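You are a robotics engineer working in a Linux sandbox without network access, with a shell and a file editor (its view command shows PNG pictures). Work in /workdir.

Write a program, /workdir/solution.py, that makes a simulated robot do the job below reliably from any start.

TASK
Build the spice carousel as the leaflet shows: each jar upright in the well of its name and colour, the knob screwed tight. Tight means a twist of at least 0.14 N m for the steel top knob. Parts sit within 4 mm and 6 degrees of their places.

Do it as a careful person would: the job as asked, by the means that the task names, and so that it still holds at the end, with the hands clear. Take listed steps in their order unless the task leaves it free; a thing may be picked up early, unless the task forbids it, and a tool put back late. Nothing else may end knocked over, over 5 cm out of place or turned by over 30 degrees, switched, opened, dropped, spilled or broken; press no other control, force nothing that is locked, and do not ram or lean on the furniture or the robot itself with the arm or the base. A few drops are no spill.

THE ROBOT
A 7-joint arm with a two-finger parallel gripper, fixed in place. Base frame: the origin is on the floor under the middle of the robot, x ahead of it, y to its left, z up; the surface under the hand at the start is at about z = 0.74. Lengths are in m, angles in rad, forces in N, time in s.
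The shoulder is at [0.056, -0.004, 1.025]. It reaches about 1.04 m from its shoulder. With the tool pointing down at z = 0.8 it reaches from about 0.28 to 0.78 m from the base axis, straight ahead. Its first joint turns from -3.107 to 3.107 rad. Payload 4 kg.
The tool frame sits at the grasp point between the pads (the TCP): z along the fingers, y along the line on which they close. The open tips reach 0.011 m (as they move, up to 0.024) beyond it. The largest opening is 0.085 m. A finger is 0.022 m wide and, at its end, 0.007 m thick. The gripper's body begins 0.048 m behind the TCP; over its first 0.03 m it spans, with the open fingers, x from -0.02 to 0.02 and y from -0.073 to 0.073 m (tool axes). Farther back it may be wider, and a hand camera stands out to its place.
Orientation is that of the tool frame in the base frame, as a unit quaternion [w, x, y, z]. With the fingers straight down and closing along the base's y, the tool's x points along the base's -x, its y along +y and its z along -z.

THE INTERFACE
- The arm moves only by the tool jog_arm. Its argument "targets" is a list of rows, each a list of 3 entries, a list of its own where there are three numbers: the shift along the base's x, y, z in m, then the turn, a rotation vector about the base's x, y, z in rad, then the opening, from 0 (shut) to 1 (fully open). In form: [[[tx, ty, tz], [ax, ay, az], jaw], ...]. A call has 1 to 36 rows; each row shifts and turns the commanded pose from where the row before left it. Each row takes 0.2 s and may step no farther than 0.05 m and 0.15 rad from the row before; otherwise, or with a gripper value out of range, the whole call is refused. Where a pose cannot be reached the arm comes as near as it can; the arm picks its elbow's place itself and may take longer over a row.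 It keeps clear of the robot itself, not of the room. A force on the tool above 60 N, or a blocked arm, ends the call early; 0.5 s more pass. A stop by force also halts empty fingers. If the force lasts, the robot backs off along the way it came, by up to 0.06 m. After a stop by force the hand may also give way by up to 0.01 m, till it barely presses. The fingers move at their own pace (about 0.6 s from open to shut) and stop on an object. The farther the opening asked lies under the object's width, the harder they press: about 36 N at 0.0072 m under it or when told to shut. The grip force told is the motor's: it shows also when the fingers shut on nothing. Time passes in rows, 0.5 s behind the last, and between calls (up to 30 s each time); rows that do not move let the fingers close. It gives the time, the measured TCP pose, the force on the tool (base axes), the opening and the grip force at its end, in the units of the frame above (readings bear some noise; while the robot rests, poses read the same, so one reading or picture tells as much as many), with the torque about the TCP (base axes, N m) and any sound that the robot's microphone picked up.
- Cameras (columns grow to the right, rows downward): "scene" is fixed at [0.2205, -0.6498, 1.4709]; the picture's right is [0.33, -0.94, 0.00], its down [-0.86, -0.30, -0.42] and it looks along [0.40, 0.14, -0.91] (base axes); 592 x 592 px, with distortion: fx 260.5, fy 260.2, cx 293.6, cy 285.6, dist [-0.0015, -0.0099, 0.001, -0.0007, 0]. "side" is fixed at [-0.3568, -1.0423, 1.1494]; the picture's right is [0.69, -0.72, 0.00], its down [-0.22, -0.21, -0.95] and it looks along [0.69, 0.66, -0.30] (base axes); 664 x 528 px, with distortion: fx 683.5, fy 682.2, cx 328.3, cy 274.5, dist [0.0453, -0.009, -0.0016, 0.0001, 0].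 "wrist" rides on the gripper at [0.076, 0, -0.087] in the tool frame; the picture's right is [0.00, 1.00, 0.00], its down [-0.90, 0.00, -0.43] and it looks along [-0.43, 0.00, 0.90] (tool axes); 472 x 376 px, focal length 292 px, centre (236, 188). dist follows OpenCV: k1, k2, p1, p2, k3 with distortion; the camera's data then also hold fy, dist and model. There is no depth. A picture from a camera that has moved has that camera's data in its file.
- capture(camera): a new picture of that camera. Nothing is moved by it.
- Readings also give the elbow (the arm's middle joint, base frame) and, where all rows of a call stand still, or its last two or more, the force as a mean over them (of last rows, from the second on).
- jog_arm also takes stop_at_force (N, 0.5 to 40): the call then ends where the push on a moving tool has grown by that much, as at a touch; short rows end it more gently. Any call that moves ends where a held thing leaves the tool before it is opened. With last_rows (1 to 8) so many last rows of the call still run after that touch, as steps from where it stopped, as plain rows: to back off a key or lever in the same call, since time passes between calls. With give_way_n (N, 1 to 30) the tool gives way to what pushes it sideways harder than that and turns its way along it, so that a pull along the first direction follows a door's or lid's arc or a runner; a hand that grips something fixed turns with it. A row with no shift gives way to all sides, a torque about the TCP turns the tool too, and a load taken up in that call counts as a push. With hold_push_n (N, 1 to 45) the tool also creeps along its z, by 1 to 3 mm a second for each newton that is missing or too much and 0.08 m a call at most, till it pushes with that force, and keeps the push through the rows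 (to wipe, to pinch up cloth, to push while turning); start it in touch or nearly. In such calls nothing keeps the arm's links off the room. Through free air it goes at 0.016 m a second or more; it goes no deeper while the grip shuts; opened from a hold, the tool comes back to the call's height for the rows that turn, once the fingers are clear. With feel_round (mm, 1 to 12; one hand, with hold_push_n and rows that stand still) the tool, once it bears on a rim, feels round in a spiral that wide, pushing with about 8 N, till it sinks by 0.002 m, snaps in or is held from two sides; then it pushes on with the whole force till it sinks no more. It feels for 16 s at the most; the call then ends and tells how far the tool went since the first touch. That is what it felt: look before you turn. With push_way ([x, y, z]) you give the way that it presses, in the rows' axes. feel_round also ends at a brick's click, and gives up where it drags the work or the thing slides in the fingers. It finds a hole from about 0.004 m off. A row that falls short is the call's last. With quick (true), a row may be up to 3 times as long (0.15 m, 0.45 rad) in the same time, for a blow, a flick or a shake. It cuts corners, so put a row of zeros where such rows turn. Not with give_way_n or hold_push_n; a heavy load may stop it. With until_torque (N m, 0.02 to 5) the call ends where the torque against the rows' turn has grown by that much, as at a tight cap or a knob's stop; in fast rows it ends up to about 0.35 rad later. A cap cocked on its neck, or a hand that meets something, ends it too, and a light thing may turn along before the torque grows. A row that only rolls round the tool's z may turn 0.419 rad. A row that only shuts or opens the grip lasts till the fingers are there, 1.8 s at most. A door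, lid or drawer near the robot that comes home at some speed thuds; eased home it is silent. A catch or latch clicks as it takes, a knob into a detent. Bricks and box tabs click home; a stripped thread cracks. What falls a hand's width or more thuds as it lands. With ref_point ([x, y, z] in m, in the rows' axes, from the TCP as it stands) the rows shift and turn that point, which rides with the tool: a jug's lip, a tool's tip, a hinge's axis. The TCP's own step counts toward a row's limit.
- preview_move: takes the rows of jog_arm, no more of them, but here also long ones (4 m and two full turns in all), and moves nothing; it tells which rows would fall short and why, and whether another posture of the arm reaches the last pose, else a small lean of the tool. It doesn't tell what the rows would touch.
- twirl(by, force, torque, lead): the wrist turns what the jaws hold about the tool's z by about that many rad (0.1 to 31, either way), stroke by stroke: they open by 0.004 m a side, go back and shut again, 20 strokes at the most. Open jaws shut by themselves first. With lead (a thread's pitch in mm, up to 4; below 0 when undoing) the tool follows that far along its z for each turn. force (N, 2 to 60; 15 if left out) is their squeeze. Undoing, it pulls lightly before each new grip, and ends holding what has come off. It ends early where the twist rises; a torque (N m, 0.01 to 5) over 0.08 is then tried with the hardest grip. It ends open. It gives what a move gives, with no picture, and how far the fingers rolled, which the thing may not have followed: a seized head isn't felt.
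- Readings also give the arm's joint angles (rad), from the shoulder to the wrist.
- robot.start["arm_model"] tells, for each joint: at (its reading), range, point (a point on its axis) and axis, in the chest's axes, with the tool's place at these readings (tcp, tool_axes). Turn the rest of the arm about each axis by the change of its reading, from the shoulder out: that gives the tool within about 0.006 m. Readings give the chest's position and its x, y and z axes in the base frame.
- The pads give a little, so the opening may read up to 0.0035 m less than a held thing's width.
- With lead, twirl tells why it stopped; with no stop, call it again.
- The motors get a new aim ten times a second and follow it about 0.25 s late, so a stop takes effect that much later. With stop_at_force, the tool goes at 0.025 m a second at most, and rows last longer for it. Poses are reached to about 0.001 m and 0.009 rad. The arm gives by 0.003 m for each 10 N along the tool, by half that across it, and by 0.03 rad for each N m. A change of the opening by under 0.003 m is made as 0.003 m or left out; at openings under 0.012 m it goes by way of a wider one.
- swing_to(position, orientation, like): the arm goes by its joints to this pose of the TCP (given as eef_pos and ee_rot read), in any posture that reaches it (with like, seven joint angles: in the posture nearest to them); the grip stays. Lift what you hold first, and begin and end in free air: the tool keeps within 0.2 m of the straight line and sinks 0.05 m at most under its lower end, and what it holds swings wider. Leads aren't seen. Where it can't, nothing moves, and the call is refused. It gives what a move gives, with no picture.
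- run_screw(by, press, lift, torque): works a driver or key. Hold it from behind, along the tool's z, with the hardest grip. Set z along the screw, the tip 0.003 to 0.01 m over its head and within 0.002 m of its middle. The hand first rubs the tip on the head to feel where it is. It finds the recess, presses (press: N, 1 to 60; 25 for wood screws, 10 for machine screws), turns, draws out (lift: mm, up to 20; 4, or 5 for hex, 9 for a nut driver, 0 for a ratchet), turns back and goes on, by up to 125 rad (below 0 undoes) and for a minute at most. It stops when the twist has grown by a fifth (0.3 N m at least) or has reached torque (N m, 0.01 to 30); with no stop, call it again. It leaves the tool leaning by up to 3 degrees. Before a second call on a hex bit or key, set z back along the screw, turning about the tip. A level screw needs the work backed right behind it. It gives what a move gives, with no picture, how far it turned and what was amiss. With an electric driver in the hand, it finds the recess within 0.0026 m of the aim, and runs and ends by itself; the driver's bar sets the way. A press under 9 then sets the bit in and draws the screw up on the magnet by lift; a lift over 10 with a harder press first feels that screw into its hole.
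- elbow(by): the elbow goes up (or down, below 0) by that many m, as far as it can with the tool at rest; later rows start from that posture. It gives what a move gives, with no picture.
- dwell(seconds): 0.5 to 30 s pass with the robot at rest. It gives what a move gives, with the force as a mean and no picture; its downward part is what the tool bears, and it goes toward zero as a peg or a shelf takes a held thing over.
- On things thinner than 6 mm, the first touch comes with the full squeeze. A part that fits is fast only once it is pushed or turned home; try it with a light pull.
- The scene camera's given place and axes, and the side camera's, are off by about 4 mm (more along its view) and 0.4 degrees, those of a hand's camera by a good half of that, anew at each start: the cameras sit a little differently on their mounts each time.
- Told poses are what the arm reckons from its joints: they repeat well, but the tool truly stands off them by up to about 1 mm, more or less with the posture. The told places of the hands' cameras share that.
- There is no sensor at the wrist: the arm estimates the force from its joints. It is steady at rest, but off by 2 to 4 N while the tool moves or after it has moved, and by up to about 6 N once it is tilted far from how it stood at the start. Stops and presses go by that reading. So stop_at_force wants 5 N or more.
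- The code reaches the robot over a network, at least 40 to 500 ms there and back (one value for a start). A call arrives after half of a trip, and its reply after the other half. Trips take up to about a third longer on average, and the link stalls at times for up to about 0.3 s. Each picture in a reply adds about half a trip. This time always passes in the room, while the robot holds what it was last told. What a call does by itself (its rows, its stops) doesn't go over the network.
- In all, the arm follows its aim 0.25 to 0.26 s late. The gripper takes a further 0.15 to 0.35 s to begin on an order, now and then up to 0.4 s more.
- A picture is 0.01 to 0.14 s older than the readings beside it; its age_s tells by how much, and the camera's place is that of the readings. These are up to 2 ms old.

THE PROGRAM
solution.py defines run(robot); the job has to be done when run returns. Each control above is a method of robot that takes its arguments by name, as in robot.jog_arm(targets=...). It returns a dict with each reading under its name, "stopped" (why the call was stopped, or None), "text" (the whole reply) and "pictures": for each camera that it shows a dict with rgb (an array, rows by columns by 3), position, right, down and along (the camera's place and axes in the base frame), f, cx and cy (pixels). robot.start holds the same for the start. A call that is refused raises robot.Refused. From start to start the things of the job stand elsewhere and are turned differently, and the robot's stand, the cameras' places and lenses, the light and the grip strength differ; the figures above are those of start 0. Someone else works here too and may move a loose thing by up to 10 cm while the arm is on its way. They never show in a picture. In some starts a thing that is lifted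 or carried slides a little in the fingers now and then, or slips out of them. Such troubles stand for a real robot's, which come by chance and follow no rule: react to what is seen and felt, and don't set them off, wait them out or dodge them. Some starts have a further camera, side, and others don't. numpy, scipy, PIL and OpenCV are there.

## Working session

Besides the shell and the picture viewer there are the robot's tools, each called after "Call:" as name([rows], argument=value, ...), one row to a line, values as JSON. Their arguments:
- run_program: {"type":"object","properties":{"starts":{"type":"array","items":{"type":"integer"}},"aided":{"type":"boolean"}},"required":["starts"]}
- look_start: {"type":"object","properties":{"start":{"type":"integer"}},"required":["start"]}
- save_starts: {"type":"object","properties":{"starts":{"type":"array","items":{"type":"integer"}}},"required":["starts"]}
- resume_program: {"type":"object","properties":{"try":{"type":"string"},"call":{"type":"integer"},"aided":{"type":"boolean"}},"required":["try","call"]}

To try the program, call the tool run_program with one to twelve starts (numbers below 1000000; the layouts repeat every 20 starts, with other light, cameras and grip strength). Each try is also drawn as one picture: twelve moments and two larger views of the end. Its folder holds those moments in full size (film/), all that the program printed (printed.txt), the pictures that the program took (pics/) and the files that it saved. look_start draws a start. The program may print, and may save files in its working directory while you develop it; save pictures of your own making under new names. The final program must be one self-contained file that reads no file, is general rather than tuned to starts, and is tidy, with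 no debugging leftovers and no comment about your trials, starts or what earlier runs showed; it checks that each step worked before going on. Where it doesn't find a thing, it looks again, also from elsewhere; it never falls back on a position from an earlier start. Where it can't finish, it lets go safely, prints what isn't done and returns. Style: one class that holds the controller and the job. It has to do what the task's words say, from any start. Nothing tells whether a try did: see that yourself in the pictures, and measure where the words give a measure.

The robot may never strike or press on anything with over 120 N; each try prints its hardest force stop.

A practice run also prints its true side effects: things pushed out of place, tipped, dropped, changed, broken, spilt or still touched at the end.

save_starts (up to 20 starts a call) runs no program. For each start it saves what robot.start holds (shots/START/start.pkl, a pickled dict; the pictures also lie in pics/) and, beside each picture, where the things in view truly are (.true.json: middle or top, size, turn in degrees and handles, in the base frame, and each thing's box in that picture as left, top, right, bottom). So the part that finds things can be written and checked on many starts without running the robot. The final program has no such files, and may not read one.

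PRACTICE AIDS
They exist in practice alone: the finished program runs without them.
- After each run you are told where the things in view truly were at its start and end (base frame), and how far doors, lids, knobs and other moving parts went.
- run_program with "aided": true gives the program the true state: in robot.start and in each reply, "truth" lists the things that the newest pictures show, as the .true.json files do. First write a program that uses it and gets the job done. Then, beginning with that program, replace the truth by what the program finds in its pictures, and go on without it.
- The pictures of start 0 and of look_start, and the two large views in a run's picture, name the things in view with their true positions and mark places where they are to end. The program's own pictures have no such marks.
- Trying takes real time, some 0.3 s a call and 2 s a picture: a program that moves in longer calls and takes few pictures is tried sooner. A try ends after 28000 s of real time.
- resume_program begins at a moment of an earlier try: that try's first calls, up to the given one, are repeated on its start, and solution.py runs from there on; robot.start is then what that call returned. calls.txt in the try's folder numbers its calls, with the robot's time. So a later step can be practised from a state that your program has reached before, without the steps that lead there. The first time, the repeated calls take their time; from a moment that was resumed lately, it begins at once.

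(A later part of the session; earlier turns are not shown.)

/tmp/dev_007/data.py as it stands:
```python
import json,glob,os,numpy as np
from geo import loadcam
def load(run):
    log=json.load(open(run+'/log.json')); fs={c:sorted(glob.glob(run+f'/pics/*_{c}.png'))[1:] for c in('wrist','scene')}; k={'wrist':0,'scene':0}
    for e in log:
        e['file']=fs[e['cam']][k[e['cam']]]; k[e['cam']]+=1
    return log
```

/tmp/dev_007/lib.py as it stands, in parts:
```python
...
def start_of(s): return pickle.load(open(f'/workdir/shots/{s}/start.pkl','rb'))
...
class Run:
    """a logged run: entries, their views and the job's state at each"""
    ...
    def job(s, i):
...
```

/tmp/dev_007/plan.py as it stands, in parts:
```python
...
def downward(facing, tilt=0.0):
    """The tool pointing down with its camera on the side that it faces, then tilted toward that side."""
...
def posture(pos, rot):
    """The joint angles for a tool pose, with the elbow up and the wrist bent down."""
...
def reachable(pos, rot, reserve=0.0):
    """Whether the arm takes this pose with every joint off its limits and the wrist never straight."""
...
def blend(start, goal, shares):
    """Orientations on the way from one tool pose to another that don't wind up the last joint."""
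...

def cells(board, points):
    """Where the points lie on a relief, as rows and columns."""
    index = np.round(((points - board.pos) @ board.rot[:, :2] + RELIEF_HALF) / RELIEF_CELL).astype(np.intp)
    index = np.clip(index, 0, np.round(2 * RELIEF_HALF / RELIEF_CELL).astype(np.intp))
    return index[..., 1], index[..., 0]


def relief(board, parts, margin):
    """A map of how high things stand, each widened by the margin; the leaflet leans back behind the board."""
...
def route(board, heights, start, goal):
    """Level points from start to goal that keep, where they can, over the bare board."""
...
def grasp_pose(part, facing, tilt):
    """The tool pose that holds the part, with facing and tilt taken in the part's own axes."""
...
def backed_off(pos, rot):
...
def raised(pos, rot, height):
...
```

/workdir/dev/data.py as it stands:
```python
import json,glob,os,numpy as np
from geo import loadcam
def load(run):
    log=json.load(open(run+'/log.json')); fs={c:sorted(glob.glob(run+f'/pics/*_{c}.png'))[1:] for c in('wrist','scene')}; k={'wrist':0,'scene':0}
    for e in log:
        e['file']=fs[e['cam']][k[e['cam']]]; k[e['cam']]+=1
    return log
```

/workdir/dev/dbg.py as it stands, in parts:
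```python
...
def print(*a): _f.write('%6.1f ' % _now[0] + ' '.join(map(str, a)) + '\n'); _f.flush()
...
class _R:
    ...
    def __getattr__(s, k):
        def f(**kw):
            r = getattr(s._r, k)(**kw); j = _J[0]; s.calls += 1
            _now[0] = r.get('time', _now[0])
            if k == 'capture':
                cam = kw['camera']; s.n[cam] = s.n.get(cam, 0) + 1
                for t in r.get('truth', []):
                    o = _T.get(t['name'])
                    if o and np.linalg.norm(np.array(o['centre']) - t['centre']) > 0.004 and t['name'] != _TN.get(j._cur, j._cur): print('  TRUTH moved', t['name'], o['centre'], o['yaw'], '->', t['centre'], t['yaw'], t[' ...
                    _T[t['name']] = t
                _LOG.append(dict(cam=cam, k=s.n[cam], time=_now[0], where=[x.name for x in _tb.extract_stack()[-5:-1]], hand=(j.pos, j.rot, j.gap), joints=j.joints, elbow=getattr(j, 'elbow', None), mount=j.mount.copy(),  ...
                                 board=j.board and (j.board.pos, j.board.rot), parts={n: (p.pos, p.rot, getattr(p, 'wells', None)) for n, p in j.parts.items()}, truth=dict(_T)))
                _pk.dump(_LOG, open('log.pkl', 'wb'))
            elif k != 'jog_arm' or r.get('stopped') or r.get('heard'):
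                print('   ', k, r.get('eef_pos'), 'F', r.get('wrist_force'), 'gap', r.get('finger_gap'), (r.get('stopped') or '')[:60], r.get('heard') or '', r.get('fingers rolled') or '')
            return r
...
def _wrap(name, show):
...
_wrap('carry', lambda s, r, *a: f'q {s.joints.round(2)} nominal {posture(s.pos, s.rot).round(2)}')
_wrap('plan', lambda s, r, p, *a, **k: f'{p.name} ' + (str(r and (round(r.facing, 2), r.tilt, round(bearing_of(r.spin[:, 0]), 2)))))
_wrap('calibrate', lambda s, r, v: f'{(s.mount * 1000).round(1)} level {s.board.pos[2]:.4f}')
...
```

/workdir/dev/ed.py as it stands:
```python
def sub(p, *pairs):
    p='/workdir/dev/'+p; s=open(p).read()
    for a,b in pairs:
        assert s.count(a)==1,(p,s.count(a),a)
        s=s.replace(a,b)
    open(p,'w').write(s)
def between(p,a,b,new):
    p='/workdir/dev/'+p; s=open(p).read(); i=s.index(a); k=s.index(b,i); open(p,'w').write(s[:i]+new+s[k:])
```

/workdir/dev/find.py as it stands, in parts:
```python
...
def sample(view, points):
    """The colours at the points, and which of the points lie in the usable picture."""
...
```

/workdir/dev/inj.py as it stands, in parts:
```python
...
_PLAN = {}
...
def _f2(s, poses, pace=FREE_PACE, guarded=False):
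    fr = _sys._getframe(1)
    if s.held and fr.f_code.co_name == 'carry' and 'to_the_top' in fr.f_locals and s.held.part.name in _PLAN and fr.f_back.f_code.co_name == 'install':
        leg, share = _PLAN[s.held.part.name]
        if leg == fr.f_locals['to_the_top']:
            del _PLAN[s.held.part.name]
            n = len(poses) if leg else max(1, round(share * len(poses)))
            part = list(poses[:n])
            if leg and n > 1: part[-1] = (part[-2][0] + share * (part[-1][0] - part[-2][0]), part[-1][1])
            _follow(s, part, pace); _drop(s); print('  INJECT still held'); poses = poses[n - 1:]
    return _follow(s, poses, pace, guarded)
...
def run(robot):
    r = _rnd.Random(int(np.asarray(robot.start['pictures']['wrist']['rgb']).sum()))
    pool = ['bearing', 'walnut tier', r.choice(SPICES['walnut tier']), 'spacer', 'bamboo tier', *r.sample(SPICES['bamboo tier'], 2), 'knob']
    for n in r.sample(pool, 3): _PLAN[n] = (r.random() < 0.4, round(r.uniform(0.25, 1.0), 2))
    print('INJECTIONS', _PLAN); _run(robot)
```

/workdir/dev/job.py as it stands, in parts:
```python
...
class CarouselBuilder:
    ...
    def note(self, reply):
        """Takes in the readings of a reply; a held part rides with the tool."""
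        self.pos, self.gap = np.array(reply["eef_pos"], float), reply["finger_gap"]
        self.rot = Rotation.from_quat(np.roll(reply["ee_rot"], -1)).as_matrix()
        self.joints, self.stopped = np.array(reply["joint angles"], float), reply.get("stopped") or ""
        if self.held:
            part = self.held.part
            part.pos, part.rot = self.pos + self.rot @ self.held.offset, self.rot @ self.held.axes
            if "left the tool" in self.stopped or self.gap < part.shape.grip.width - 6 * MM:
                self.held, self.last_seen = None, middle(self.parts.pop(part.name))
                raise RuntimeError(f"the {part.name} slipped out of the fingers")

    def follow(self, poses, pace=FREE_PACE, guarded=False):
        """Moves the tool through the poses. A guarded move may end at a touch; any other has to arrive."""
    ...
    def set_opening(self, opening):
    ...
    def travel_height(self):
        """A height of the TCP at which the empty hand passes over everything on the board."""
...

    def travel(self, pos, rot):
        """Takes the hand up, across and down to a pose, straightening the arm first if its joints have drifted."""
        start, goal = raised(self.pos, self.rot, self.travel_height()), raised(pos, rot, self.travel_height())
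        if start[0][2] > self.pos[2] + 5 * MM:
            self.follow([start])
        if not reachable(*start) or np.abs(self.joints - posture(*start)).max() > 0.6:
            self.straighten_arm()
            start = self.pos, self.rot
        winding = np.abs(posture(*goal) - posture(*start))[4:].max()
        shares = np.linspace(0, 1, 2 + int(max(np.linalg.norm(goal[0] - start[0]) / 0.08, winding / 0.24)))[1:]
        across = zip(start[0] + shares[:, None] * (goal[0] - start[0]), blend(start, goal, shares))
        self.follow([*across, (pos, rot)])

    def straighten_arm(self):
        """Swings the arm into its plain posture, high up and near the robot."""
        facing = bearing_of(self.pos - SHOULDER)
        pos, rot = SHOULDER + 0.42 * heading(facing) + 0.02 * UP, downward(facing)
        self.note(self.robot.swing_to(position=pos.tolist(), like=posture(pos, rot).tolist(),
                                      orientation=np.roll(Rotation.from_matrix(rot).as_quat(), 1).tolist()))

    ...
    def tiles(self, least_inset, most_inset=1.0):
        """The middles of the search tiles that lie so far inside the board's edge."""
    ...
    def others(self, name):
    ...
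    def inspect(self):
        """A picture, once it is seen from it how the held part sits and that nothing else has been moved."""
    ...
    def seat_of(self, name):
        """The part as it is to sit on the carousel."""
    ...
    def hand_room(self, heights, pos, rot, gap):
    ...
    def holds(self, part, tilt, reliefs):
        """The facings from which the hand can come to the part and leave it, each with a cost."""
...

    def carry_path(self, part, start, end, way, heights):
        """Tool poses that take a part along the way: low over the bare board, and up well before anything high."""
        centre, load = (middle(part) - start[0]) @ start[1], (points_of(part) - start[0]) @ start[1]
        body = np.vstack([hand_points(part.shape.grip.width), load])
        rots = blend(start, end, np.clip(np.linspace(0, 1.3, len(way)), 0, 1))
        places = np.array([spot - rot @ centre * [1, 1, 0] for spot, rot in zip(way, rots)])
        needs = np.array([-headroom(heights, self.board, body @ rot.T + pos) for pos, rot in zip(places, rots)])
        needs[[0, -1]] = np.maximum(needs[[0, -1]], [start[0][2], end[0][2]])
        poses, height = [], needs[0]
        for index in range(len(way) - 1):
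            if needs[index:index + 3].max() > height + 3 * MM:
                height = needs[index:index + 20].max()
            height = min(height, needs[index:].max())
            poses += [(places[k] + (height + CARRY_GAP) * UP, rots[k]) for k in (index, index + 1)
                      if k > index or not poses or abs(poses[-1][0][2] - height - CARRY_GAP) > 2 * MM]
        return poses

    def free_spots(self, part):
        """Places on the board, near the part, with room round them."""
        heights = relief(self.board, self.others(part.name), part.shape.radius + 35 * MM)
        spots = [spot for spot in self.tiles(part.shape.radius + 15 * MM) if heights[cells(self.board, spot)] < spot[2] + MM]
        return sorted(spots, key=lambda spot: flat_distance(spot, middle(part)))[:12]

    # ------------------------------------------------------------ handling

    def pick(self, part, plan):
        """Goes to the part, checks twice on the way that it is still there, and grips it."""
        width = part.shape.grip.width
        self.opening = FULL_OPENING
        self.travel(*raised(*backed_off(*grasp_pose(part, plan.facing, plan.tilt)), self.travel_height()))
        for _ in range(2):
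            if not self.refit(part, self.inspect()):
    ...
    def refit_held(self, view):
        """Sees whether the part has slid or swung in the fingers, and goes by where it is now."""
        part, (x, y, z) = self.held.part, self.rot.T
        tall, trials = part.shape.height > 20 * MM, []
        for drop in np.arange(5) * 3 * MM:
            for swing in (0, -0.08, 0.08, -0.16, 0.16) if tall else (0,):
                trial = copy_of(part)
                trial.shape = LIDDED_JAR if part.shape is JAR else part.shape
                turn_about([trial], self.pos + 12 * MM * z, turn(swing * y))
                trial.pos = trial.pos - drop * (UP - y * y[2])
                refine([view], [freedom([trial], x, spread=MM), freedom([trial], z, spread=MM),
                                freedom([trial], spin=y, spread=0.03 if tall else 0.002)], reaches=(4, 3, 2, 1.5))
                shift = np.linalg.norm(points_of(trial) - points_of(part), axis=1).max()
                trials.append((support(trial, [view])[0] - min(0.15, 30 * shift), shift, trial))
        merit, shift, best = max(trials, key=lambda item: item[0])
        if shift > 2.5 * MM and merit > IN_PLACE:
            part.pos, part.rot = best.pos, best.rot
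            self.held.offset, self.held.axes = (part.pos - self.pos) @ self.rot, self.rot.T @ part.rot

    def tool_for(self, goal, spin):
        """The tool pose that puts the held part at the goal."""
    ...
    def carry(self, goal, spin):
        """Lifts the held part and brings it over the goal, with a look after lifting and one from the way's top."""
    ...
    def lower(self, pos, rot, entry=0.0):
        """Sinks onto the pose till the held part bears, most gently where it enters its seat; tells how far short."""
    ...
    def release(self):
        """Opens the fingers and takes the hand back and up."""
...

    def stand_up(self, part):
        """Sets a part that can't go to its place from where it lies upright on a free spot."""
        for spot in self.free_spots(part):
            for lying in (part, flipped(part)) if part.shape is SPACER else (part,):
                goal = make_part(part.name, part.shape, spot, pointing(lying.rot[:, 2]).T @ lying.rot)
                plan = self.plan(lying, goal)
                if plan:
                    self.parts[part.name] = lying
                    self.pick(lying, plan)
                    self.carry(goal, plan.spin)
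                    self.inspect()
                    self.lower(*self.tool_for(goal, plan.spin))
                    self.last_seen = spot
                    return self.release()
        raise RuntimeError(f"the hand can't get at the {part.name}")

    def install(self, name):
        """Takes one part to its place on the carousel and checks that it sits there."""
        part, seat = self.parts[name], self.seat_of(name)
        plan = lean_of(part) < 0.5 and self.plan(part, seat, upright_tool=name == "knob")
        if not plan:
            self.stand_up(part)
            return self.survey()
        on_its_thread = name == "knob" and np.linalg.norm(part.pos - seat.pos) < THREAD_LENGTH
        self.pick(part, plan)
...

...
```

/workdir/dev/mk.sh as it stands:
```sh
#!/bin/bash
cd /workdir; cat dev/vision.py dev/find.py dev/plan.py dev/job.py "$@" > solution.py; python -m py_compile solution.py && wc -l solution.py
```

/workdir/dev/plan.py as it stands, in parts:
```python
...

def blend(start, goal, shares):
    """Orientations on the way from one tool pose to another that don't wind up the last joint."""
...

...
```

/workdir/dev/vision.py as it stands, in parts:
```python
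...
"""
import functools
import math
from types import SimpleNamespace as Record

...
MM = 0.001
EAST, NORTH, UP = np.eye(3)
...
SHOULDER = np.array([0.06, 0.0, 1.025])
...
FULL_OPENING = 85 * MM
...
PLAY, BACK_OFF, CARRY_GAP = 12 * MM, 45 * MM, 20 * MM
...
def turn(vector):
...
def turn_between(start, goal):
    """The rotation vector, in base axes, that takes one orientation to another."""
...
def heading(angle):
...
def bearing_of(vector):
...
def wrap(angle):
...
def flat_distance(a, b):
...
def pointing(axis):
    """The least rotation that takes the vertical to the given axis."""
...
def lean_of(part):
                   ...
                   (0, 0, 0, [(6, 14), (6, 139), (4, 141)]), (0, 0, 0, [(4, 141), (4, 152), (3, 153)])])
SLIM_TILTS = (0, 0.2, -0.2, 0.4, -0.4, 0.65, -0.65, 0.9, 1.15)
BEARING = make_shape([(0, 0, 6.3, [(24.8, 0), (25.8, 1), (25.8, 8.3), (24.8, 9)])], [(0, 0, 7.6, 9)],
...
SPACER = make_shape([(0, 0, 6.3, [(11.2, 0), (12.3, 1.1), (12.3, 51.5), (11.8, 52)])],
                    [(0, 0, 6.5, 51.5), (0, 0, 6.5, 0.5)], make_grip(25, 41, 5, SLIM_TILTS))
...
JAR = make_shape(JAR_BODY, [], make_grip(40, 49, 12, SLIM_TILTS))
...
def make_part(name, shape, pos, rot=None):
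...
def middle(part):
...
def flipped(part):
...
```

```bash
cd /workdir; cat > dev/b4.py <<'EOF'
from lib import *
R=Run('009_start49'); j=R.job(len(R.log)-1); p=j.parts['clove']; post=j.parts['base'].pos
print(p.pos,flat_distance(p.pos,post), j.travel_height())
reliefs=[relief(j.board,j.others('clove'),m*MM) for m in (2,5,9)]
gap=0.052
for tilt in SLIM_TILTS:
    row=[]
    for step in range(0,36,1):
        pose=grasp_pose(p,step*math.pi/18,tilt); back=backed_off(*pose)
        r=all(reachable(*one,0.12) for one in (pose,back,raised(*back,j.travel_height())))
        room=min(j.hand_room(reliefs[0],*h) for h in ((*pose,gap),(*back,gap),(*back,FULL_OPENING)))
        row.append('#' if r and room>-0.0015 else 'r' if room>-0.0015 else '.' if r else ' ')
    print('%5.2f'%tilt,''.join(row))
print('bearing to post',bearing_of(post-p.pos)%(2*math.pi)/(math.pi/18), 'yaw',bearing_of(p.rot[:,0]))
EOF
python3 dev/b4.py
```

```text
[ 0.3804 -0.3711  0.7531] 0.11165951436157123 0.9657638077607551
 0.00 ...........     ....................
 0.20 ...........      ...................
-0.20 ............   .....................
 0.40 ..........       ...........       .
-0.40 .......... rrrrr ...................
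 0.65 ........           ..........rrrrr .
-0.65  ..........rrrrr .........          
 0.90   ....               .....   rrrrr  
 1.15    ..                 ..     rrrrr  
bearing to post 30.99333941928117 yaw -1.8723859025579878e-06
```

View /workdir/runs/009_start49/film.png

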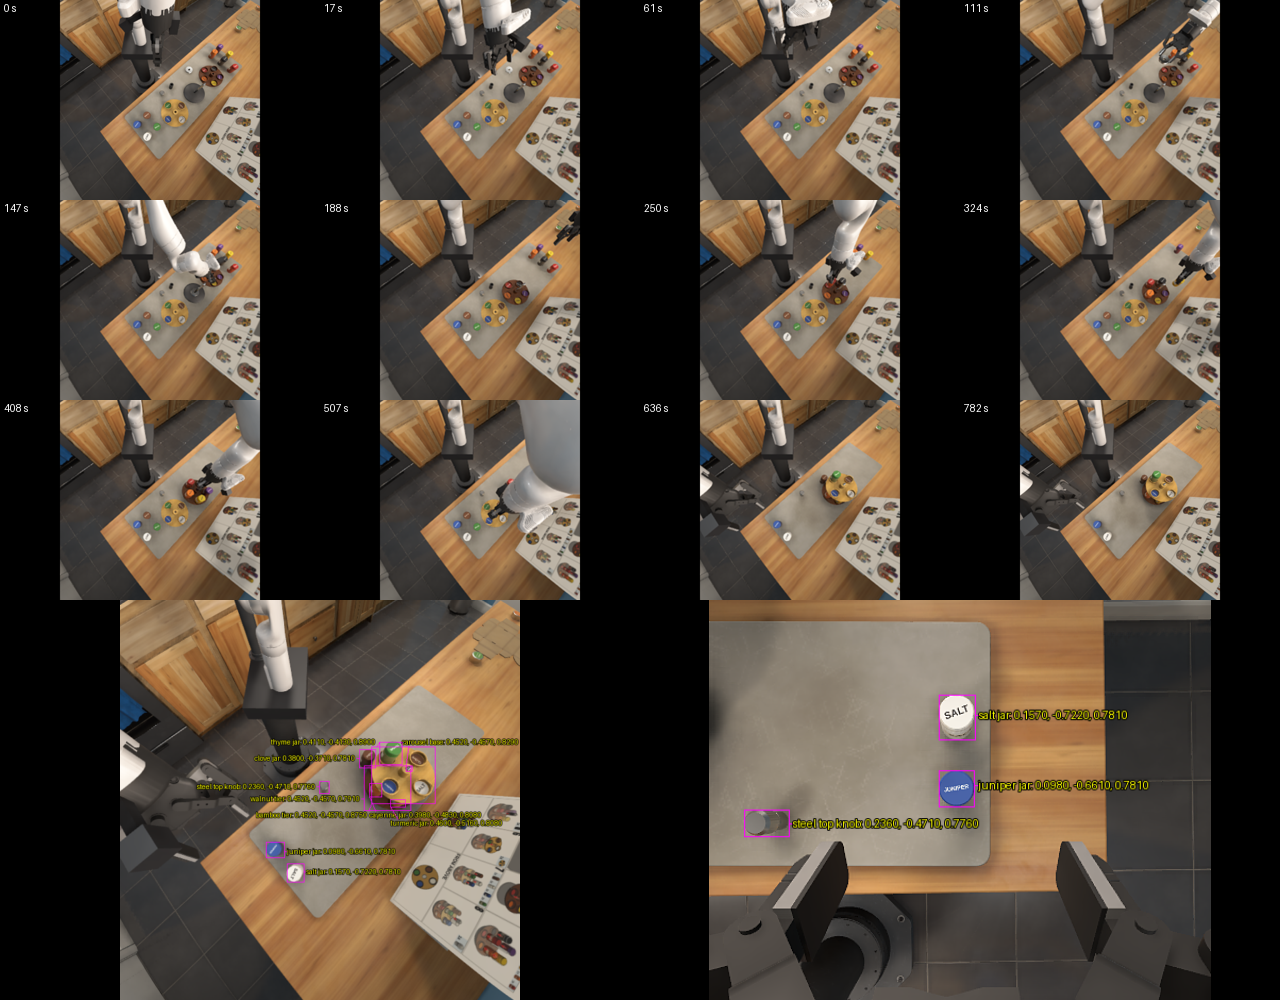

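```bash
cd /workdir; cat >> dev/b4.py <<'EOF'
print([ (j_['range']) for j_ in start_of(0)['arm_model']['joints']] if 'joints' in start_of(0)['arm_model'] else start_of(0)['arm_model'])
for step,tilt in ((31,0.4),(31,0.5),(31,0.55),(31,0.65),(29,0.65),(33,0.65),(31,0.9),(13,-0.3),(13,-0.4),(11,-0.4),(15,-0.4),(11,-0.65),(15,-0.65),(10,-0.65),(16,-0.65)):
    pose=grasp_pose(p,step*math.pi/18,tilt); back=backed_off(*pose)
    print(step,tilt,[round(1000*j.hand_room(reliefs[0],*h)) for h in ((*pose,gap),(*back,gap),(*back,FULL_OPENING))],*[posture(*o)[3:].round(2) for o in (pose,back,raised(*back,j.travel_height()))])
EOF
python3 dev/b4.py | tail -16
```

```text
{'at': [-0.79988, 0.28711, 0.00908, 1.61914, -0.00297, 1.23569, -2.33176], 'range': [[-3.05433, 3.05433], [-2.19911, 2.19911], [-3.05433, 3.05433], [0.03491, 2.53073], [-3.05433, 3.05433], [-2.04204, 2.04204], [-3.05433, 3.05433]], 'point': [[0.06, 0.0, -0.1284], [0.0561, -0.0037, 0.0], [0.0931, -0.0509, 0.2018], [0.1392, -0.0892, 0.4035], [0.2796, -0.2273, 0.3349], [0.3487, -0.2996, 0.3], [0.3489, -0.2994, 0.1326]], 'axis': [[0.0, 0.0, 1.0], [0.7173, 0.6968, 0.0], [-0.1973, 0.2031, -0.9591], [0.7233, 0.6906, -0.0025], [-0.6515, 0.6835, 0.3292], [0.724, 0.6898, 0.0003], [-0.0001, -0.0004, 1.0]], 'slides': [False, False, False, False, False, False, False], 'tcp': [0.3489, -0.2993, -0.0095], 'tool_axes': [[-1.0, -0.0002, -0.0001], [-0.0002, 1.0, 0.0004], [0.0001, 0.0004, -1.0]]}
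31 0.4 [-7, 39, 39] [ 2.12  0.13  0.06 -0.15] [ 2.14  0.05  0.16 -0.07] [ 1.97  0.01  0.54 -0.03]
31 0.5 [-1, 74, 83] [ 2.22  3.08  0.15 -3.09] [ 2.25  2.94  0.05 -2.96] [ 2.09  0.03  0.37 -0.05]
31 0.55 [7, 73, 81] [ 2.26  3.1   0.26 -3.12] [ 2.31  3.07  0.17 -3.09] [ 2.15  0.04  0.29 -0.06]
31 0.65 [34, 70, 78] [ 2.36  3.11  0.49 -3.13] [ 2.42  3.1   0.41 -3.13] [ 2.26  0.15  0.1  -0.17]
29 0.65 [14, 70, 78] [ 2.29  2.34  0.48 -2.88] [ 2.34  2.15  0.44 -2.73] [ 2.19  1.06  0.42 -1.55]
33 0.65 [14, 70, 78] [ 2.3  -2.41  0.48  2.91] [ 2.35 -2.23  0.44  2.76] [ 2.2  -1.06  0.39  1.52]
31 0.9 [34, 62, 68] [2.54 3.12 1.13 3.13] [2.66 3.11 1.17 3.13] [ 2.53  3.08  0.45 -3.11]
13 -0.3 [31, 79, 89] [2.01 0.02 0.25 3.1 ] [2.02 0.02 0.36 3.11] [1.85 0.01 0.71 3.12]
13 -0.4 [35, 77, 86] [2.12 0.13 0.06 2.99] [2.14 0.05 0.16 3.08] [1.97 0.01 0.54 3.11]
11 -0.4 [35, 77, 86] [2.08 1.   0.22 1.71] [2.1  0.71 0.29 1.99] [1.94 0.33 0.62 2.4 ]
15 -0.4 [35, 77, 86] [ 2.09 -1.    0.2  -1.74] [ 2.1  -0.69  0.28 -2.04] [ 1.94 -0.31  0.61 -2.45]
11 -0.65 [34, 70, 78] [2.29 2.34 0.48 0.26] [2.34 2.15 0.44 0.41] [2.19 1.06 0.42 1.59]
15 -0.65 [34, 70, 78] [ 2.3  -2.41  0.48 -0.23] [ 2.35 -2.23  0.44 -0.38] [ 2.2  -1.06  0.39 -1.62]
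10 -0.65 [-66, 70, 78] [2.22 1.95 0.5  0.42] [2.26 1.74 0.5  0.6 ] [2.12 1.01 0.59 1.43]
16 -0.65 [-66, 70, 78] [ 2.23 -2.01  0.5  -0.4 ] [ 2.28 -1.8   0.49 -0.57] [ 2.13 -1.02  0.57 -1.46]
```

```bash
cd /workdir; grep -l preview dev/*.py runs/*/solution.py 2>/dev/null; grep -h -i "preview\|fall short\|falls short" runs/00[1-5]*/*.txt | head -10 | cut -c1-400; for s in 44 53; do grep -h -A1 "left the tool" runs/009_start$s/out.txt | grep jog_arm | cut -c1-90; done; grep -h "survey" runs/009_start53/out.txt | tail -5 | grep -o "\(cayenne\|spacer\|clove\) \[[^;]*"
```

```text
dev/e3.py
runs/006_start0/solution.py
 160.1     jog_arm [0.4865, -0.3857, 0.9596] F [1.6, 2.5, 0.3] gap 0.0184 stopped in row 1
 209.4     jog_arm [0.5212, -0.3436, 0.8188] F [0.1, 2.2, -1.0] gap 0.016 stopped in row 3
 210.3     jog_arm [0.5252, -0.3391, 0.8224] F [1.8, 2.1, -0.7] gap 0.0192 stopped in row 
 406.4     jog_arm [0.3564, -0.3536, 0.8748] F [0.4, 1.3, -0.2] gap 0.0284 stopped in row 
 364.7     jog_arm [0.5637, -0.3065, 0.8346] F [-0.6, 0.6, -1.4] gap 0.028 stopped in row 
 500.5     jog_arm [0.4903, -0.2323, 0.8342] F [-1.5, 0.5, -1.1] gap 0.0285 stopped in row
 649.3     jog_arm [0.2906, -0.4212, 0.8355] F [-0.8, 1.1, -1.7] gap 0.0125 stopped in row
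 804.8     jog_arm [0.2113, -0.5674, 0.8348] F [-1.1, 0.7, -1.1] gap 0.0285 stopped in row
cayenne [ 0.596 -0.146  0.754] err[ 0.2 -0.6  2.4] tilt 0/0
spacer [ 0.292 -0.421  0.754] err[ 0.6 -1.2  2.4] tilt 0/0
clove [ 0.154 -0.62   0.754] err[ 0.6 -2.   2.4] tilt 0/0
spacer [ 0.292 -0.421  0.754] err[ 0.8 -1.2  2.4] tilt 0/0
clove [ 0.154 -0.62   0.754] err[ 0.7 -2.1  2.4] tilt 0/0
cayenne [ 0.508 -0.214  0.754] err[ 0.8 -1.6  2.4] tilt 0/0 (4.7s)
clove [ 0.154 -0.62   0.754] err[ 0.8 -2.   2.4] tilt 0/0
cayenne [ 0.396 -0.482  0.781] err[ 1.2 -1.2  2.3] tilt 0/0
spacer [ 0.29  -0.422  0.754] err[ 0.8 -1.3  2.4] tilt 0/0 (4.5s)
cayenne [ 0.397 -0.481  0.781] err[ 1.6 -0.4  2.4] tilt 0/0
spacer [ 0.448 -0.451  0.809] err[ 1.3 -1.1  2.4] tilt 0/0
clove [ 0.192 -0.583  0.754] err[ 0.8 -1.2  2.4] tilt 0/0 (3.7s)
cayenne [ 0.396 -0.481  0.781] err[ 1.2 -0.4  2.4] tilt 0/0
spacer [ 0.448 -0.451  0.809] err[ 1.  -1.1  2.4] tilt 0/0
clove [ 0.487 -0.407  0.865] err[ 0.7 -1.4  2.5] tilt 0/1 (1.8s)
```

```bash
cd /workdir; cat dev/e3.py; ls runs/006_start0; cut -c1-600 runs/006_start0/printed.txt runs/006_start0/out.txt 2>/dev/null | head -50
```

```text
def P(psi,tilt): return pose(psi,-tilt)
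def nominal(p,R):
    W=np.array(p)-0.3095*R[:,2]-[0.06,0,1.025]; q1=math.atan2(W[1],W[0]); d=np.linalg.norm(W); a,b=0.4208,0.3143
    q4=math.acos(np.clip((d*d-a*a-b*b)/(2*a*b),-1,1)); q2=math.acos(W[2]/d)-math.atan2(b*math.sin(q4),a+b*math.cos(q4))
    M=Rot.from_euler('ZY',[q1,q2+q4]).as_matrix().T@R@np.diag([-1,-1,1.])
    e=Rot.from_matrix(M).as_euler('ZYZ')
    if abs(e[0])>math.pi/2: e=np.array([e[0]+math.pi,-e[1],e[2]+math.pi])
    e=(e+math.pi)%(2*math.pi)-math.pi
    return [q1,q2,0,q4,-e[0],e[1],-e[2]]
def run(robot):
    b=B(robot); print(np.round(nominal(b.p,b.R),2),b.last['joint angles'])
    r=robot.preview_move(targets=[[[0.1,0,0],[0,0,0],1],[[0,0,-0.1],[0,0,1],1]]); print(r)
    r=robot.preview_move(targets=[[[0.1,0,0],[0,0,0],1],[[0.4,0,-0.1],[0,0,0],1],[[-0.4,0,0],[0,0,-1.5],1]]); print(r)
    for p,psi,tilt in [((0.45,-0.3,0.97),-0.8,0),((0.42,-0.28,0.93),-0.3,0.87),((0.15,-0.7,0.92),-1.4,0.2),((0.5,-0.3,0.95),1.8,0),((0.5,-0.3,0.95),-3.0,0),((0.4,-0.3,0.95),-3.0,-0.9)]:
        R=P(psi,tilt); q=nominal(p,R); t=b.last['time']; b.swing(p,R,q); l=b.last
        print(round(l['time']-t,1),np.round(np.array(l['eef_pos'])-p,4),Rot.from_matrix(q2R(l['ee_rot'])@R.T).as_rotvec().round(3),np.round(q,2),l['joint angles'],l['stopped'])
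    b.p=np.array(l['eef_pos'])
    b.move([0.36,-0.33,0.95]); 
    def side(t,psi,tilt,dist,z):
        R=P(psi,tilt); c=np.array([t[0]+dist*math.cos(psi),t[1]+dist*math.sin(psi),z]); p=c-R@CAM_T
        b.move([b.p[0],b.p[1],0.97]); b.swing([p[0],p[1],0.97],R,nominal([p[0],p[1],0.97],R)); b.move(p); robot.capture(camera='wrist')
    side((0.436,-0.461),math.radians(165-360+10),-0.75,0.2,0.87)
    side((0.221,-0.478),math.radians(-190),-0.75,0.15,0.86)
    side((0.415,-0.284),math.radians(-190),-0.7,0.15,0.81)
    side((0.595,-0.161),math.radians(-175),-0.75,0.16,0.85)
calls.txt
film
film.png
pics
printed.txt
solution.py
[-0.8   0.29  0.    1.62 -0.    1.23 -2.34] [-0.799, 0.286, 0.009, 1.62, -0.003, 1.236, -2.332]
{'stopped': None, 'text': 'every row is in reach', 'every row is in reach': '', 'pictures': {}}
{'stopped': None, 'text': 'would fall short: row 2, 3 (row 2: joint 4 at its end (1 is at the shoulder); short by 0.165 m and 0.0 rad; another posture of the arm reaches the last pose)', 'would fall short': 'row 2, 3 (row 2: joint 4 at its end (1 is at the shoulder); short by 0.165 m and 0.0 rad; another posture of the arm reaches the last pose)', 'pictures': {}}
8.2 [-0.0003  0.0002  0.0002] [-0.001  0.003  0.001] [-0.66  0.49  0.    1.45 -0.    1.19 -0.14] [-0.653, 0.496, 0.005, 1.45, 0.0, 1.197, -0.141] None
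6.3 [-0.0004  0.0002  0.0006] [ 0.    -0.003  0.004] [-1.    0.33  0.    2.44  1.01 -0.63 -0.41] [-1.012, 0.33, 0.0, 2.443, 1.021, -0.63, -0.414] None
6.4 [ 0.     -0.0001 -0.0001] [-0.002  0.     0.004] [-1.45  0.92  0.    0.83 -0.01  1.19  0.05] [-1.45, 0.92, -0.003, 0.834, -0.007, 1.185, 0.054] None
7.9 [-0.0002 -0.0001  0.0001] [ 0.    -0.003 -0.001] [-0.6   0.6   0.    1.33 -0.    1.21  2.4 ] [-0.616, 0.604, -0.026, 1.332, 0.016, 1.204, 2.388] None
14.8 [0.0001 0.     0.0003] [-0.004 -0.002  0.005] [-0.6   0.6   0.    1.33 -0.    1.21 -2.4 ] [-0.578, 0.6, 0.038, 1.335, -0.021, 1.204, -2.377] None
5.9 [-0.0005  0.0004 -0.0005] [0.005 0.003 0.003] [-1.28  0.44  0.    2.13 -1.27  0.95 -0.72] [-1.272, 0.436, 0.014, 2.129, -1.264, 0.955, -0.73] None
```

```bash
cd /workdir/dev; python3 - <<'EOF'
from ed import *
sub('job.py',
('''                self.held, self.last_seen = None, middle(self.parts.pop(part.name))
''','''                self.held, self.last_seen = None, middle(self.parts.pop(part.name))
                self.opening = part.shape.grip.width + PLAY
'''),
('''        if self.held:
            width, self.held = self.held.part.shape.grip.width, None
            self.set_opening(width + PLAY)
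        back =''','''        opening = self.held.part.shape.grip.width + PLAY if self.held else self.opening
        self.held = None
        self.set_opening(opening)
        back ='''),
('for drop in np.arange(5) * 3 * MM:','for drop in np.arange(8) * 3 * MM:'))
between('job.py','    def travel(self, pos, rot):','    def straighten_arm','''    def travel(self, pos, rot):
        """Takes the hand up, across and down to a pose, straightening the arm first if its joints have drifted."""
        start = raised(self.pos, self.rot, self.travel_height())
        if start[0][2] > self.pos[2] + 5 * MM:
            self.follow([start])
        if not reachable(*start) or np.abs(self.joints - posture(*start)).max() > 0.6:
            self.straighten_arm()
            start = self.pos, self.rot
        self.follow([*crossing(start, raised(pos, rot, self.travel_height())), (pos, rot)])

    def can_follow(self, poses):
        """Whether the arm, by its own reckoning, gets through these poses from where it is."""
        poses = [(self.pos, self.rot), *poses]
        rows = [[(b[0] - a[0]).tolist(), turn_between(a[1], b[1]).tolist(), 1.0] for a, b in zip(poses, poses[1:])]
        return "would fall short" not in self.robot.preview_move(targets=rows)["text"]

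''')
sub('plan.py',('''def cells(board, points):''','''def crossing(start, goal):
    """Poses on the straight line from one tool pose to another."""
    winding = np.abs(posture(*goal) - posture(*start))[4:].max()
    shares = np.linspace(0, 1, 2 + int(max(np.linalg.norm(goal[0] - start[0]) / 0.08, winding / 0.24)))[1:]
    return list(zip(start[0] + shares[:, None] * (goal[0] - start[0]), blend(start, goal, shares)))


def thinned(poses, count):
    return [poses[k] for k in np.linspace(0, len(poses) - 1, min(count, len(poses))).round().astype(int)]


def cells(board, points):'''))
EOF
grep -n "def holds" -B3 -A45 job.py | head -5; cat a5.py t5.py
```

```text
360-    def hand_room(self, heights, pos, rot, gap):
361-        return headroom(heights, self.board, hand_points(gap) @ rot.T + pos)
362-
363:    def holds(self, part, tilt, reliefs):
364-        """The facings from which the hand can come to the part and leave it, each with a cost."""
from lib import *
rng=np.random.default_rng(0); bad=0; N=0; res={}
for rn in sys.argv[1:]:
    R=Run(rn); ref={}
    for i,e in enumerate(R.log):
        if not e['held']: ref={}; continue
        j=R.job(i); v=R.view(i); p=j.held.part
        if not ref: ref=dict(o=j.held.offset,a=j.held.axes)
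        P,Q=j.pos+j.rot@ref['o'],j.rot@ref['a']; out=[]
        for k,(d,sw) in enumerate([(0,0),(3,0),(5,0),(8,0),(11,0),(2,.08),(5,-.1),(0,-.15),(7,.13)]):
            p.pos,p.rot=P+d*MM*UP,Q; turn_about([p],j.pos+0.012*j.rot[:,2],turn(sw*j.rot[:,1]))
            j.refit_held(v); dd=(p.pos-P)*1000; le=np.degrees(np.arccos(min(1,p.rot[:,2]@Q[:,2])))
            ok=np.hypot(*dd[:2])<2 and abs(dd[2])<3.3 and le<3; N+=1; bad+=not ok
            out.append('.' if ok and (k or np.abs(dd).max()<1e-6) else '[%.1f %.1f %.0f]'%(np.hypot(*dd[:2]),dd[2],le))
        if set(out)!={'.'}: print(rn,i,e['held'],' '.join(out))
print(bad,N)
from lib import *
for s in map(int,sys.argv[1:]):
    j=truth_job(s); out=[]; t0=time.time()
    im=np.full((400,1000,3),255,np.uint8)
    def px(p): l=(p-j.board.pos)@j.board.rot; return (int(500-l[0]*1000),int(200+l[1]*1000))
    cv2.rectangle(im,(60,40),(940,360),(0,0,0))
    for p in j.parts.values(): cv2.circle(im,px(p.pos),int(p.shape.radius*1000),(150,150,150))
    while j.waiting():
        n=min(j.waiting(),key=lambda n:flat_distance(j.parts[n].pos,j.parts['base'].pos)); p=j.parts[n]; g=j.seat_of(n)
        pl=j.plan(p,g,n=='knob')
        if pl is None: out.append(n[:4]+' NONE')
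        else:
            a=grasp_pose(p,pl.facing,pl.tilt); b=grasp_pose(g,pl.facing+bearing_of(pl.spin[:,0]),pl.tilt)
            path=j.carry_path(p,a,b,j.way(p,g),relief(j.board,j.others(n),0.009))
            for q,_ in path: cv2.circle(im,px(q),2,(0,0,int(np.clip((q[2]-a[0][2])*2000,0,255))),-1)
            for q in (a,b): cv2.line(im,px(q[0]),px(q[0]+0.03*q[1][:,0]),(255,0,0))
            out.append('%s t%.2f q7 %.1f>%.1f q5 %.1f>%.1f h%d'%(n[:4],pl.tilt,posture(*a)[6],posture(*b)[6],posture(*a)[4],posture(*b)[4],1000*(max(q[2] for q,_ in path)-a[0][2])))
        p.pos,p.rot=g.pos,g.rot; j.built.append(n)
    print(s,round(time.time()-t0),' | '.join(out)); cv2.imwrite('v/a.png',im)
```

```bash
cd /workdir/dev; python3 - <<'EOF'
from ed import *
between('job.py','    def holds(self, part, tilt, reliefs):','    def carry_path','''    def holds(self, part, tilt, reliefs, awkward):
        """The facings from which the hand can come to the part and leave it, each with a cost."""
        gap, height, costs = part.shape.grip.width + PLAY, self.travel_height(), {}
        for step in range(36):
            pose = grasp_pose(part, step * math.pi / 18, tilt)
            back = backed_off(*pose)
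            poses = pose, back, raised(*back, height)
            if pose[1][2, 2] < -0.3 and all(in_range(*one) if awkward else reachable(*one, 0.12) for one in poses):
                hands = (*pose, gap), (*back, gap), (*back, FULL_OPENING)
                rooms = [min(self.hand_room(heights, *hand) for hand in hands) for heights in reliefs]
                if rooms[0] > -1.5 * MM:
                    costs[step] = sum(room < 0 for room in rooms) + strain(*pose)
        return costs

    def plan(self, part, goal, awkward=False):
        """The best grip for taking the part to the goal: facing, tilt and how far it is spun on the way.

        An awkward plan may leave the arm's plain postures; the arm is then asked whether it can follow.
        """
        reliefs = [relief(self.board, self.others(part.name), margin * MM) for margin in (2, 5, 9)]
        options = []
        for tilt in (0,) if part.name == "knob" and goal.pos[2] > self.board.pos[2] + 0.1 else part.shape.grip.tilts:
            takes = self.holds(part, tilt, reliefs, awkward)
            leaves = self.holds(goal, tilt, reliefs, awkward) if takes else {}
            twist = turn_between(part.rot, goal.rot)[2]
            pairs = sorted((takes[a] + leaves[b] + abs(tilt) + 0.1 * abs(wrap(twist + (b - a) * math.pi / 18)), a, b)
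                           for a in takes for b in leaves if a == b or not part.shape.wells)
            options += [(cost + rank * awkward, a, b, tilt) for a in takes
                        for rank, (cost, _, b) in enumerate(pair for pair in pairs if pair[1] == a)]
        way, height = self.way(part, goal), self.travel_height()
        for _, a, b, tilt in sorted(options)[:60]:
            start, end = grasp_pose(part, a * math.pi / 18, tilt), grasp_pose(goal, b * math.pi / 18, tilt)
            path = self.carry_path(part, start, end, way, reliefs[2])
            if awkward:
                approach = thinned(crossing((self.pos, self.rot), raised(*backed_off(*start), height)), 14)
                feasible = self.can_follow([*approach, backed_off(*start), start, *thinned(path, 16), end,
                                            backed_off(*end), raised(*backed_off(*end), height)])
            else:
                feasible = all(reachable(*pose, 0.05) for pose in path)
            if feasible:
                return Record(facing=a * math.pi / 18, tilt=tilt, spin=turn((b - a) * math.pi / 18 * UP))
        return None

    def way(self, part, goal):
        heights = [relief(self.board, self.others(part.name), part.shape.radius + room * MM) for room in (10, 45)]
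        return route(self.board, 0.9 * heights[0] + 0.1 * heights[1], middle(part), middle(goal))

''')
between('job.py','    def stand_up(self, part):','    def install','''    def set_aside(self, part):
        """Sets a part that can't go to its place from where it is upright on a free spot."""
        self.straighten_arm()
        for awkward in (False, True):
            for spot in self.free_spots(part):
                for loose in (part, flipped(part)) if part.shape is SPACER and lean_of(part) > 0.9 else (part,):
                    goal = make_part(part.name, part.shape, spot, pointing(loose.rot[:, 2]).T @ loose.rot)
                    plan = self.plan(loose, goal, awkward)
                    if plan:
                        self.parts[part.name] = loose
                        self.pick(loose, plan)
                        self.carry(goal, plan.spin)
                        self.inspect()
                        self.lower(*self.tool_for(goal, plan.spin))
                        self.last_seen = spot
                        return self.release()
        raise RuntimeError(f"the hand can't get at the {part.name}")

''')
sub('job.py',('''self.plan(part, seat, upright_tool=name == "knob")''','self.plan(part, seat)'),('self.stand_up(part)','self.set_aside(part)'))
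between('job.py','    def free_spots','    # ------------------------------------------------------------ handling','''    def free_spots(self, part):
        """Places on the board, near the part, with room round them and a way from there to the part's seat."""
        heights = relief(self.board, self.others(part.name), part.shape.radius + 35 * MM)
        spots = [spot for spot in self.tiles(part.shape.radius + 15 * MM)
                 if heights[cells(self.board, spot)] < spot[2] + MM]
        upright, seat = pointing(part.rot[:, 2]).T @ part.rot, self.seat_of(part.name)
        spots = (spot for spot in sorted(spots, key=lambda spot: flat_distance(spot, middle(part)))
                 if self.plan(make_part(part.name, part.shape, spot, upright), seat))
        return list(itertools.islice(spots, 5))

''')
sub('job.py',('''        self.straighten_arm()
        for awkward in (False, True):
            for spot in self.free_spots(part):''','''        self.straighten_arm()
        spots = self.free_spots(part)
        for awkward in (False, True):
            for spot in spots:'''))
sub('vision.py',('import functools\n','import functools\nimport itertools\n'),
('SLIM_TILTS = (0, 0.2, -0.2, 0.4, -0.4, 0.65, -0.65, 0.9, 1.15)','SLIM_TILTS = (0, 0.2, -0.2, 0.35, -0.35, 0.5, -0.5, 0.7, -0.7, 0.9, 1.15)'))
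sub('plan.py',('''def blend(start, goal, shares):''','''def in_range(pos, rot):
    """Whether the wrist is neither too near the shoulder nor too far from it for this pose."""
    return 0.2 < posture(pos, rot)[3] < 2.5


def strain(pos, rot):
    """How far from comfortable the arm is in this pose."""
    _, _, _, elbow, forearm, wrist, roll = posture(pos, rot)
    if abs(forearm) > 2.1:
        forearm, roll = wrap(forearm + math.pi), wrap(roll + math.pi)
    return 0.04 * roll ** 2 + 0.1 * forearm ** 2 + 2 * max(0, 0.6 - wrist) + 2 * max(0, 0.6 - elbow, elbow - 2.3)


def blend(start, goal, shares):'''))
sub('dbg.py',("_wrap('plan', lambda s, r, p, *a, **k: f'{p.name} '","_wrap('can_follow', lambda s, r, p: str(r))\n_wrap('plan', lambda s, r, p, *a, **k: f'{p.name} {p.pos.round(3)} {a[1:]} '"),
("elif k != 'jog_arm' or","elif k == 'preview_move': print('    preview', r['text'][:150])\n            elif k != 'jog_arm' or"))
sub('inj.py',(" and fr.f_back.f_code.co_name == 'install'"," and fr.f_back.f_back.f_code.co_name == 'install'"),
("for n in r.sample(pool, 3): _PLAN[n] = (r.random() < 0.4, round(r.uniform(0.25, 1.0), 2))","for n in r.sample(pool, 4): _PLAN[n] = (False, round(r.uniform(0.1, 0.95), 2))"))
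EOF
cd ..; python3 dev/t5.py 0 3 9; cat > dev/b4.py <<'EOF'
from lib import *
R=Run('009_start49'); j=R.job(len(R.log)-1); p=j.parts['clove']
t=time.time(); spots=j.free_spots(p); print(np.array(spots), time.time()-t)
facing=bearing_of(j.pos-SHOULDER); j.pos,j.rot=SHOULDER + 0.42 * heading(facing) + 0.02 * UP, downward(facing)
def cf(poses): print(len(poses),[posture(*q)[3:].round(2) for q in poses if abs(q[0][2]-0.79)<0.015]); return False
j.can_follow=cf
goal=make_part('clove',JAR,spots[0]); print(j.plan(p,goal)); print(j.plan(p,goal,True),time.time()-t)
EOF
python3 dev/b4.py | head -24
```

```text
[[ 0.3937 -0.3233  0.7531]
 [ 0.3247 -0.3902  0.7531]
 [ 0.4281 -0.2899  0.7531]
 [ 0.2903 -0.4236  0.7531]
 [ 0.496  -0.291   0.7531]] 7.040850639343262
None
23 []
22 []
22 []
22 []
25 []
22 []
26 []
30 []
28 []
23 []
22 []
23 []
22 []
22 []
24 []
27 []
22 []
27 []Traceback (most recent call last):
  File "/workdir/dev/t5.py", line 10, in <module>
    pl=j.plan(p,g,n=='knob')
  File "/workdir/solution.py", line 1151, in plan
    self.opening = FULL_OPENING
                       ^^^^^^^^
    self.travel(*raised(*backed_off(*grasp_pose(part, plan.facing, plan.tilt)), self.travel_height()))
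    ^^^^^^^^^^^^^^^^^^^^^^^^^^^^^^^^^^^^^^^^^^^^^^^^^^^^^^^^^^^^^^^^^^^^^^^^^^^^^^^^^^^^^^^^^
  File "/workdir/solution.py", line 829, in can_follow
    """Poses from which the camera looks straight down on these places, given in the board's axes."""
                                     ^^^^^^^^^^^^^^^^^^^^^^^
AttributeError: 'types.SimpleNamespace' object has no attribute 'preview_move'
```

View /workdir/v/a.png

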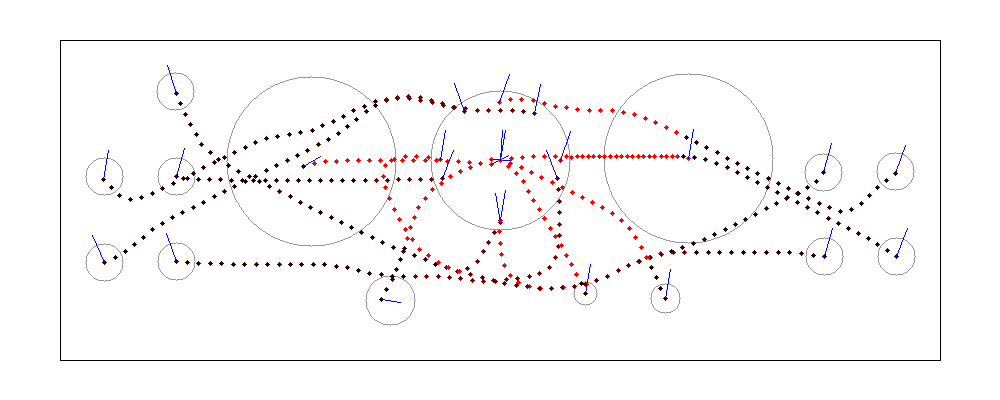

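```bash
cd /workdir/dev; python3 - <<'EOF'
from ed import *
sub('job.py',('''        options = []
        for tilt in (0,) if part.name == "knob" and goal.pos[2] > self.board.pos[2] + 0.1 else part.shape.grip.tilts:
''','''        to_be_twirled, options = part.name == "knob" and goal.pos[2] > self.board.pos[2] + MM, []
        for tilt in (0,) if to_be_twirled else part.shape.grip.tilts:
'''))
sub('t5.py',("j.plan(p,g,n=='knob')","j.plan(p,g)"))
EOF
cd ..; python3 dev/t5.py 0 3 9
```

```text
0 15 bear t0.87 q7 -2.6>-2.3 q5 0.6>0.8 h172 | waln t0.87 q7 2.4>2.3 q5 -1.3>-0.9 h172 | pepp t0.00 q7 -0.7>-0.3 q5 -0.0>-0.0 h56 | chil t0.20 q7 -0.1>0.4 q5 0.0>-0.1 h56 | caye t0.00 q7 -0.2>0.6 q5 -0.0>-0.0 h62 | turm t0.00 q7 -0.4>0.3 q5 -0.0>-0.0 h56 | suma t0.00 q7 -0.4>0.2 q5 -0.0>-0.0 h56 | spac t0.00 q7 0.1>0.0 q5 -0.0>-0.0 h172 | bamb t0.00 q7 0.2>-0.1 q5 -0.0>-0.0 h172 | thym t0.20 q7 0.2>-0.3 q5 -0.0>0.1 h140 | clov t0.00 q7 0.2>-0.3 q5 -0.0>-0.0 h140 | salt t0.20 q7 0.4>-0.3 q5 -0.1>0.1 h140 | juni t0.00 q7 0.2>-0.3 q5 -0.0>-0.0 h140 | knob t0.00 q7 0.1>-0.2 q5 -0.0>-0.0 h189
3 15 bear t0.87 q7 -2.6>-2.3 q5 0.6>0.8 h172 | waln t0.87 q7 2.4>2.3 q5 -1.3>-0.9 h172 | pepp t0.00 q7 -0.7>-0.3 q5 -0.0>-0.0 h56 | chil t0.20 q7 -0.1>0.4 q5 0.0>-0.1 h56 | caye t0.00 q7 -0.2>0.6 q5 -0.0>-0.0 h56 | turm t0.00 q7 -0.3>0.3 q5 -0.0>-0.0 h56 | suma t0.00 q7 -0.3>0.2 q5 -0.0>-0.0 h56 | spac t0.00 q7 0.1>0.0 q5 -0.0>-0.0 h172 | bamb t0.00 q7 0.2>-0.1 q5 -0.0>-0.0 h172 | thym t0.20 q7 0.2>-0.3 q5 -0.0>0.1 h140 | clov t0.00 q7 0.2>-0.3 q5 -0.0>-0.0 h140 | salt t0.20 q7 0.4>-0.3 q5 -0.1>0.1 h140 | juni t0.20 q7 0.3>-0.4 q5 -0.1>0.1 h140 | knob t0.00 q7 0.1>-0.2 q5 -0.0>-0.0 h189
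9 14 bear t0.87 q7 -2.6>-2.3 q5 0.6>0.8 h172 | waln t0.87 q7 -2.3>-2.4 q5 1.0>1.3 h172 | pepp t0.00 q7 -0.8>-0.4 q5 -0.0>-0.0 h56 | chil t0.20 q7 -0.4>0.1 q5 0.1>-0.0 h56 | caye t0.00 q7 -0.2>0.5 q5 -0.0>-0.0 h56 | turm t0.20 q7 -0.9>-0.1 q5 0.2>0.0 h56 | suma t0.00 q7 -0.2>0.3 q5 -0.0>-0.0 h56 | spac t0.00 q7 0.1>-0.2 q5 -0.0>-0.0 h172 | bamb t0.00 q7 0.2>-0.1 q5 -0.0>-0.0 h172 | thym t0.20 q7 0.2>-0.4 q5 -0.0>0.1 h140 | clov t0.00 q7 0.3>-0.2 q5 -0.0>-0.0 h140 | salt t0.20 q7 0.3>-0.4 q5 -0.1>0.1 h140 | juni t0.00 q7 0.3>-0.2 q5 -0.0>-0.0 h140 | knob t0.00 q7 0.2>-0.2 q5 -0.0>-0.0 h189
```

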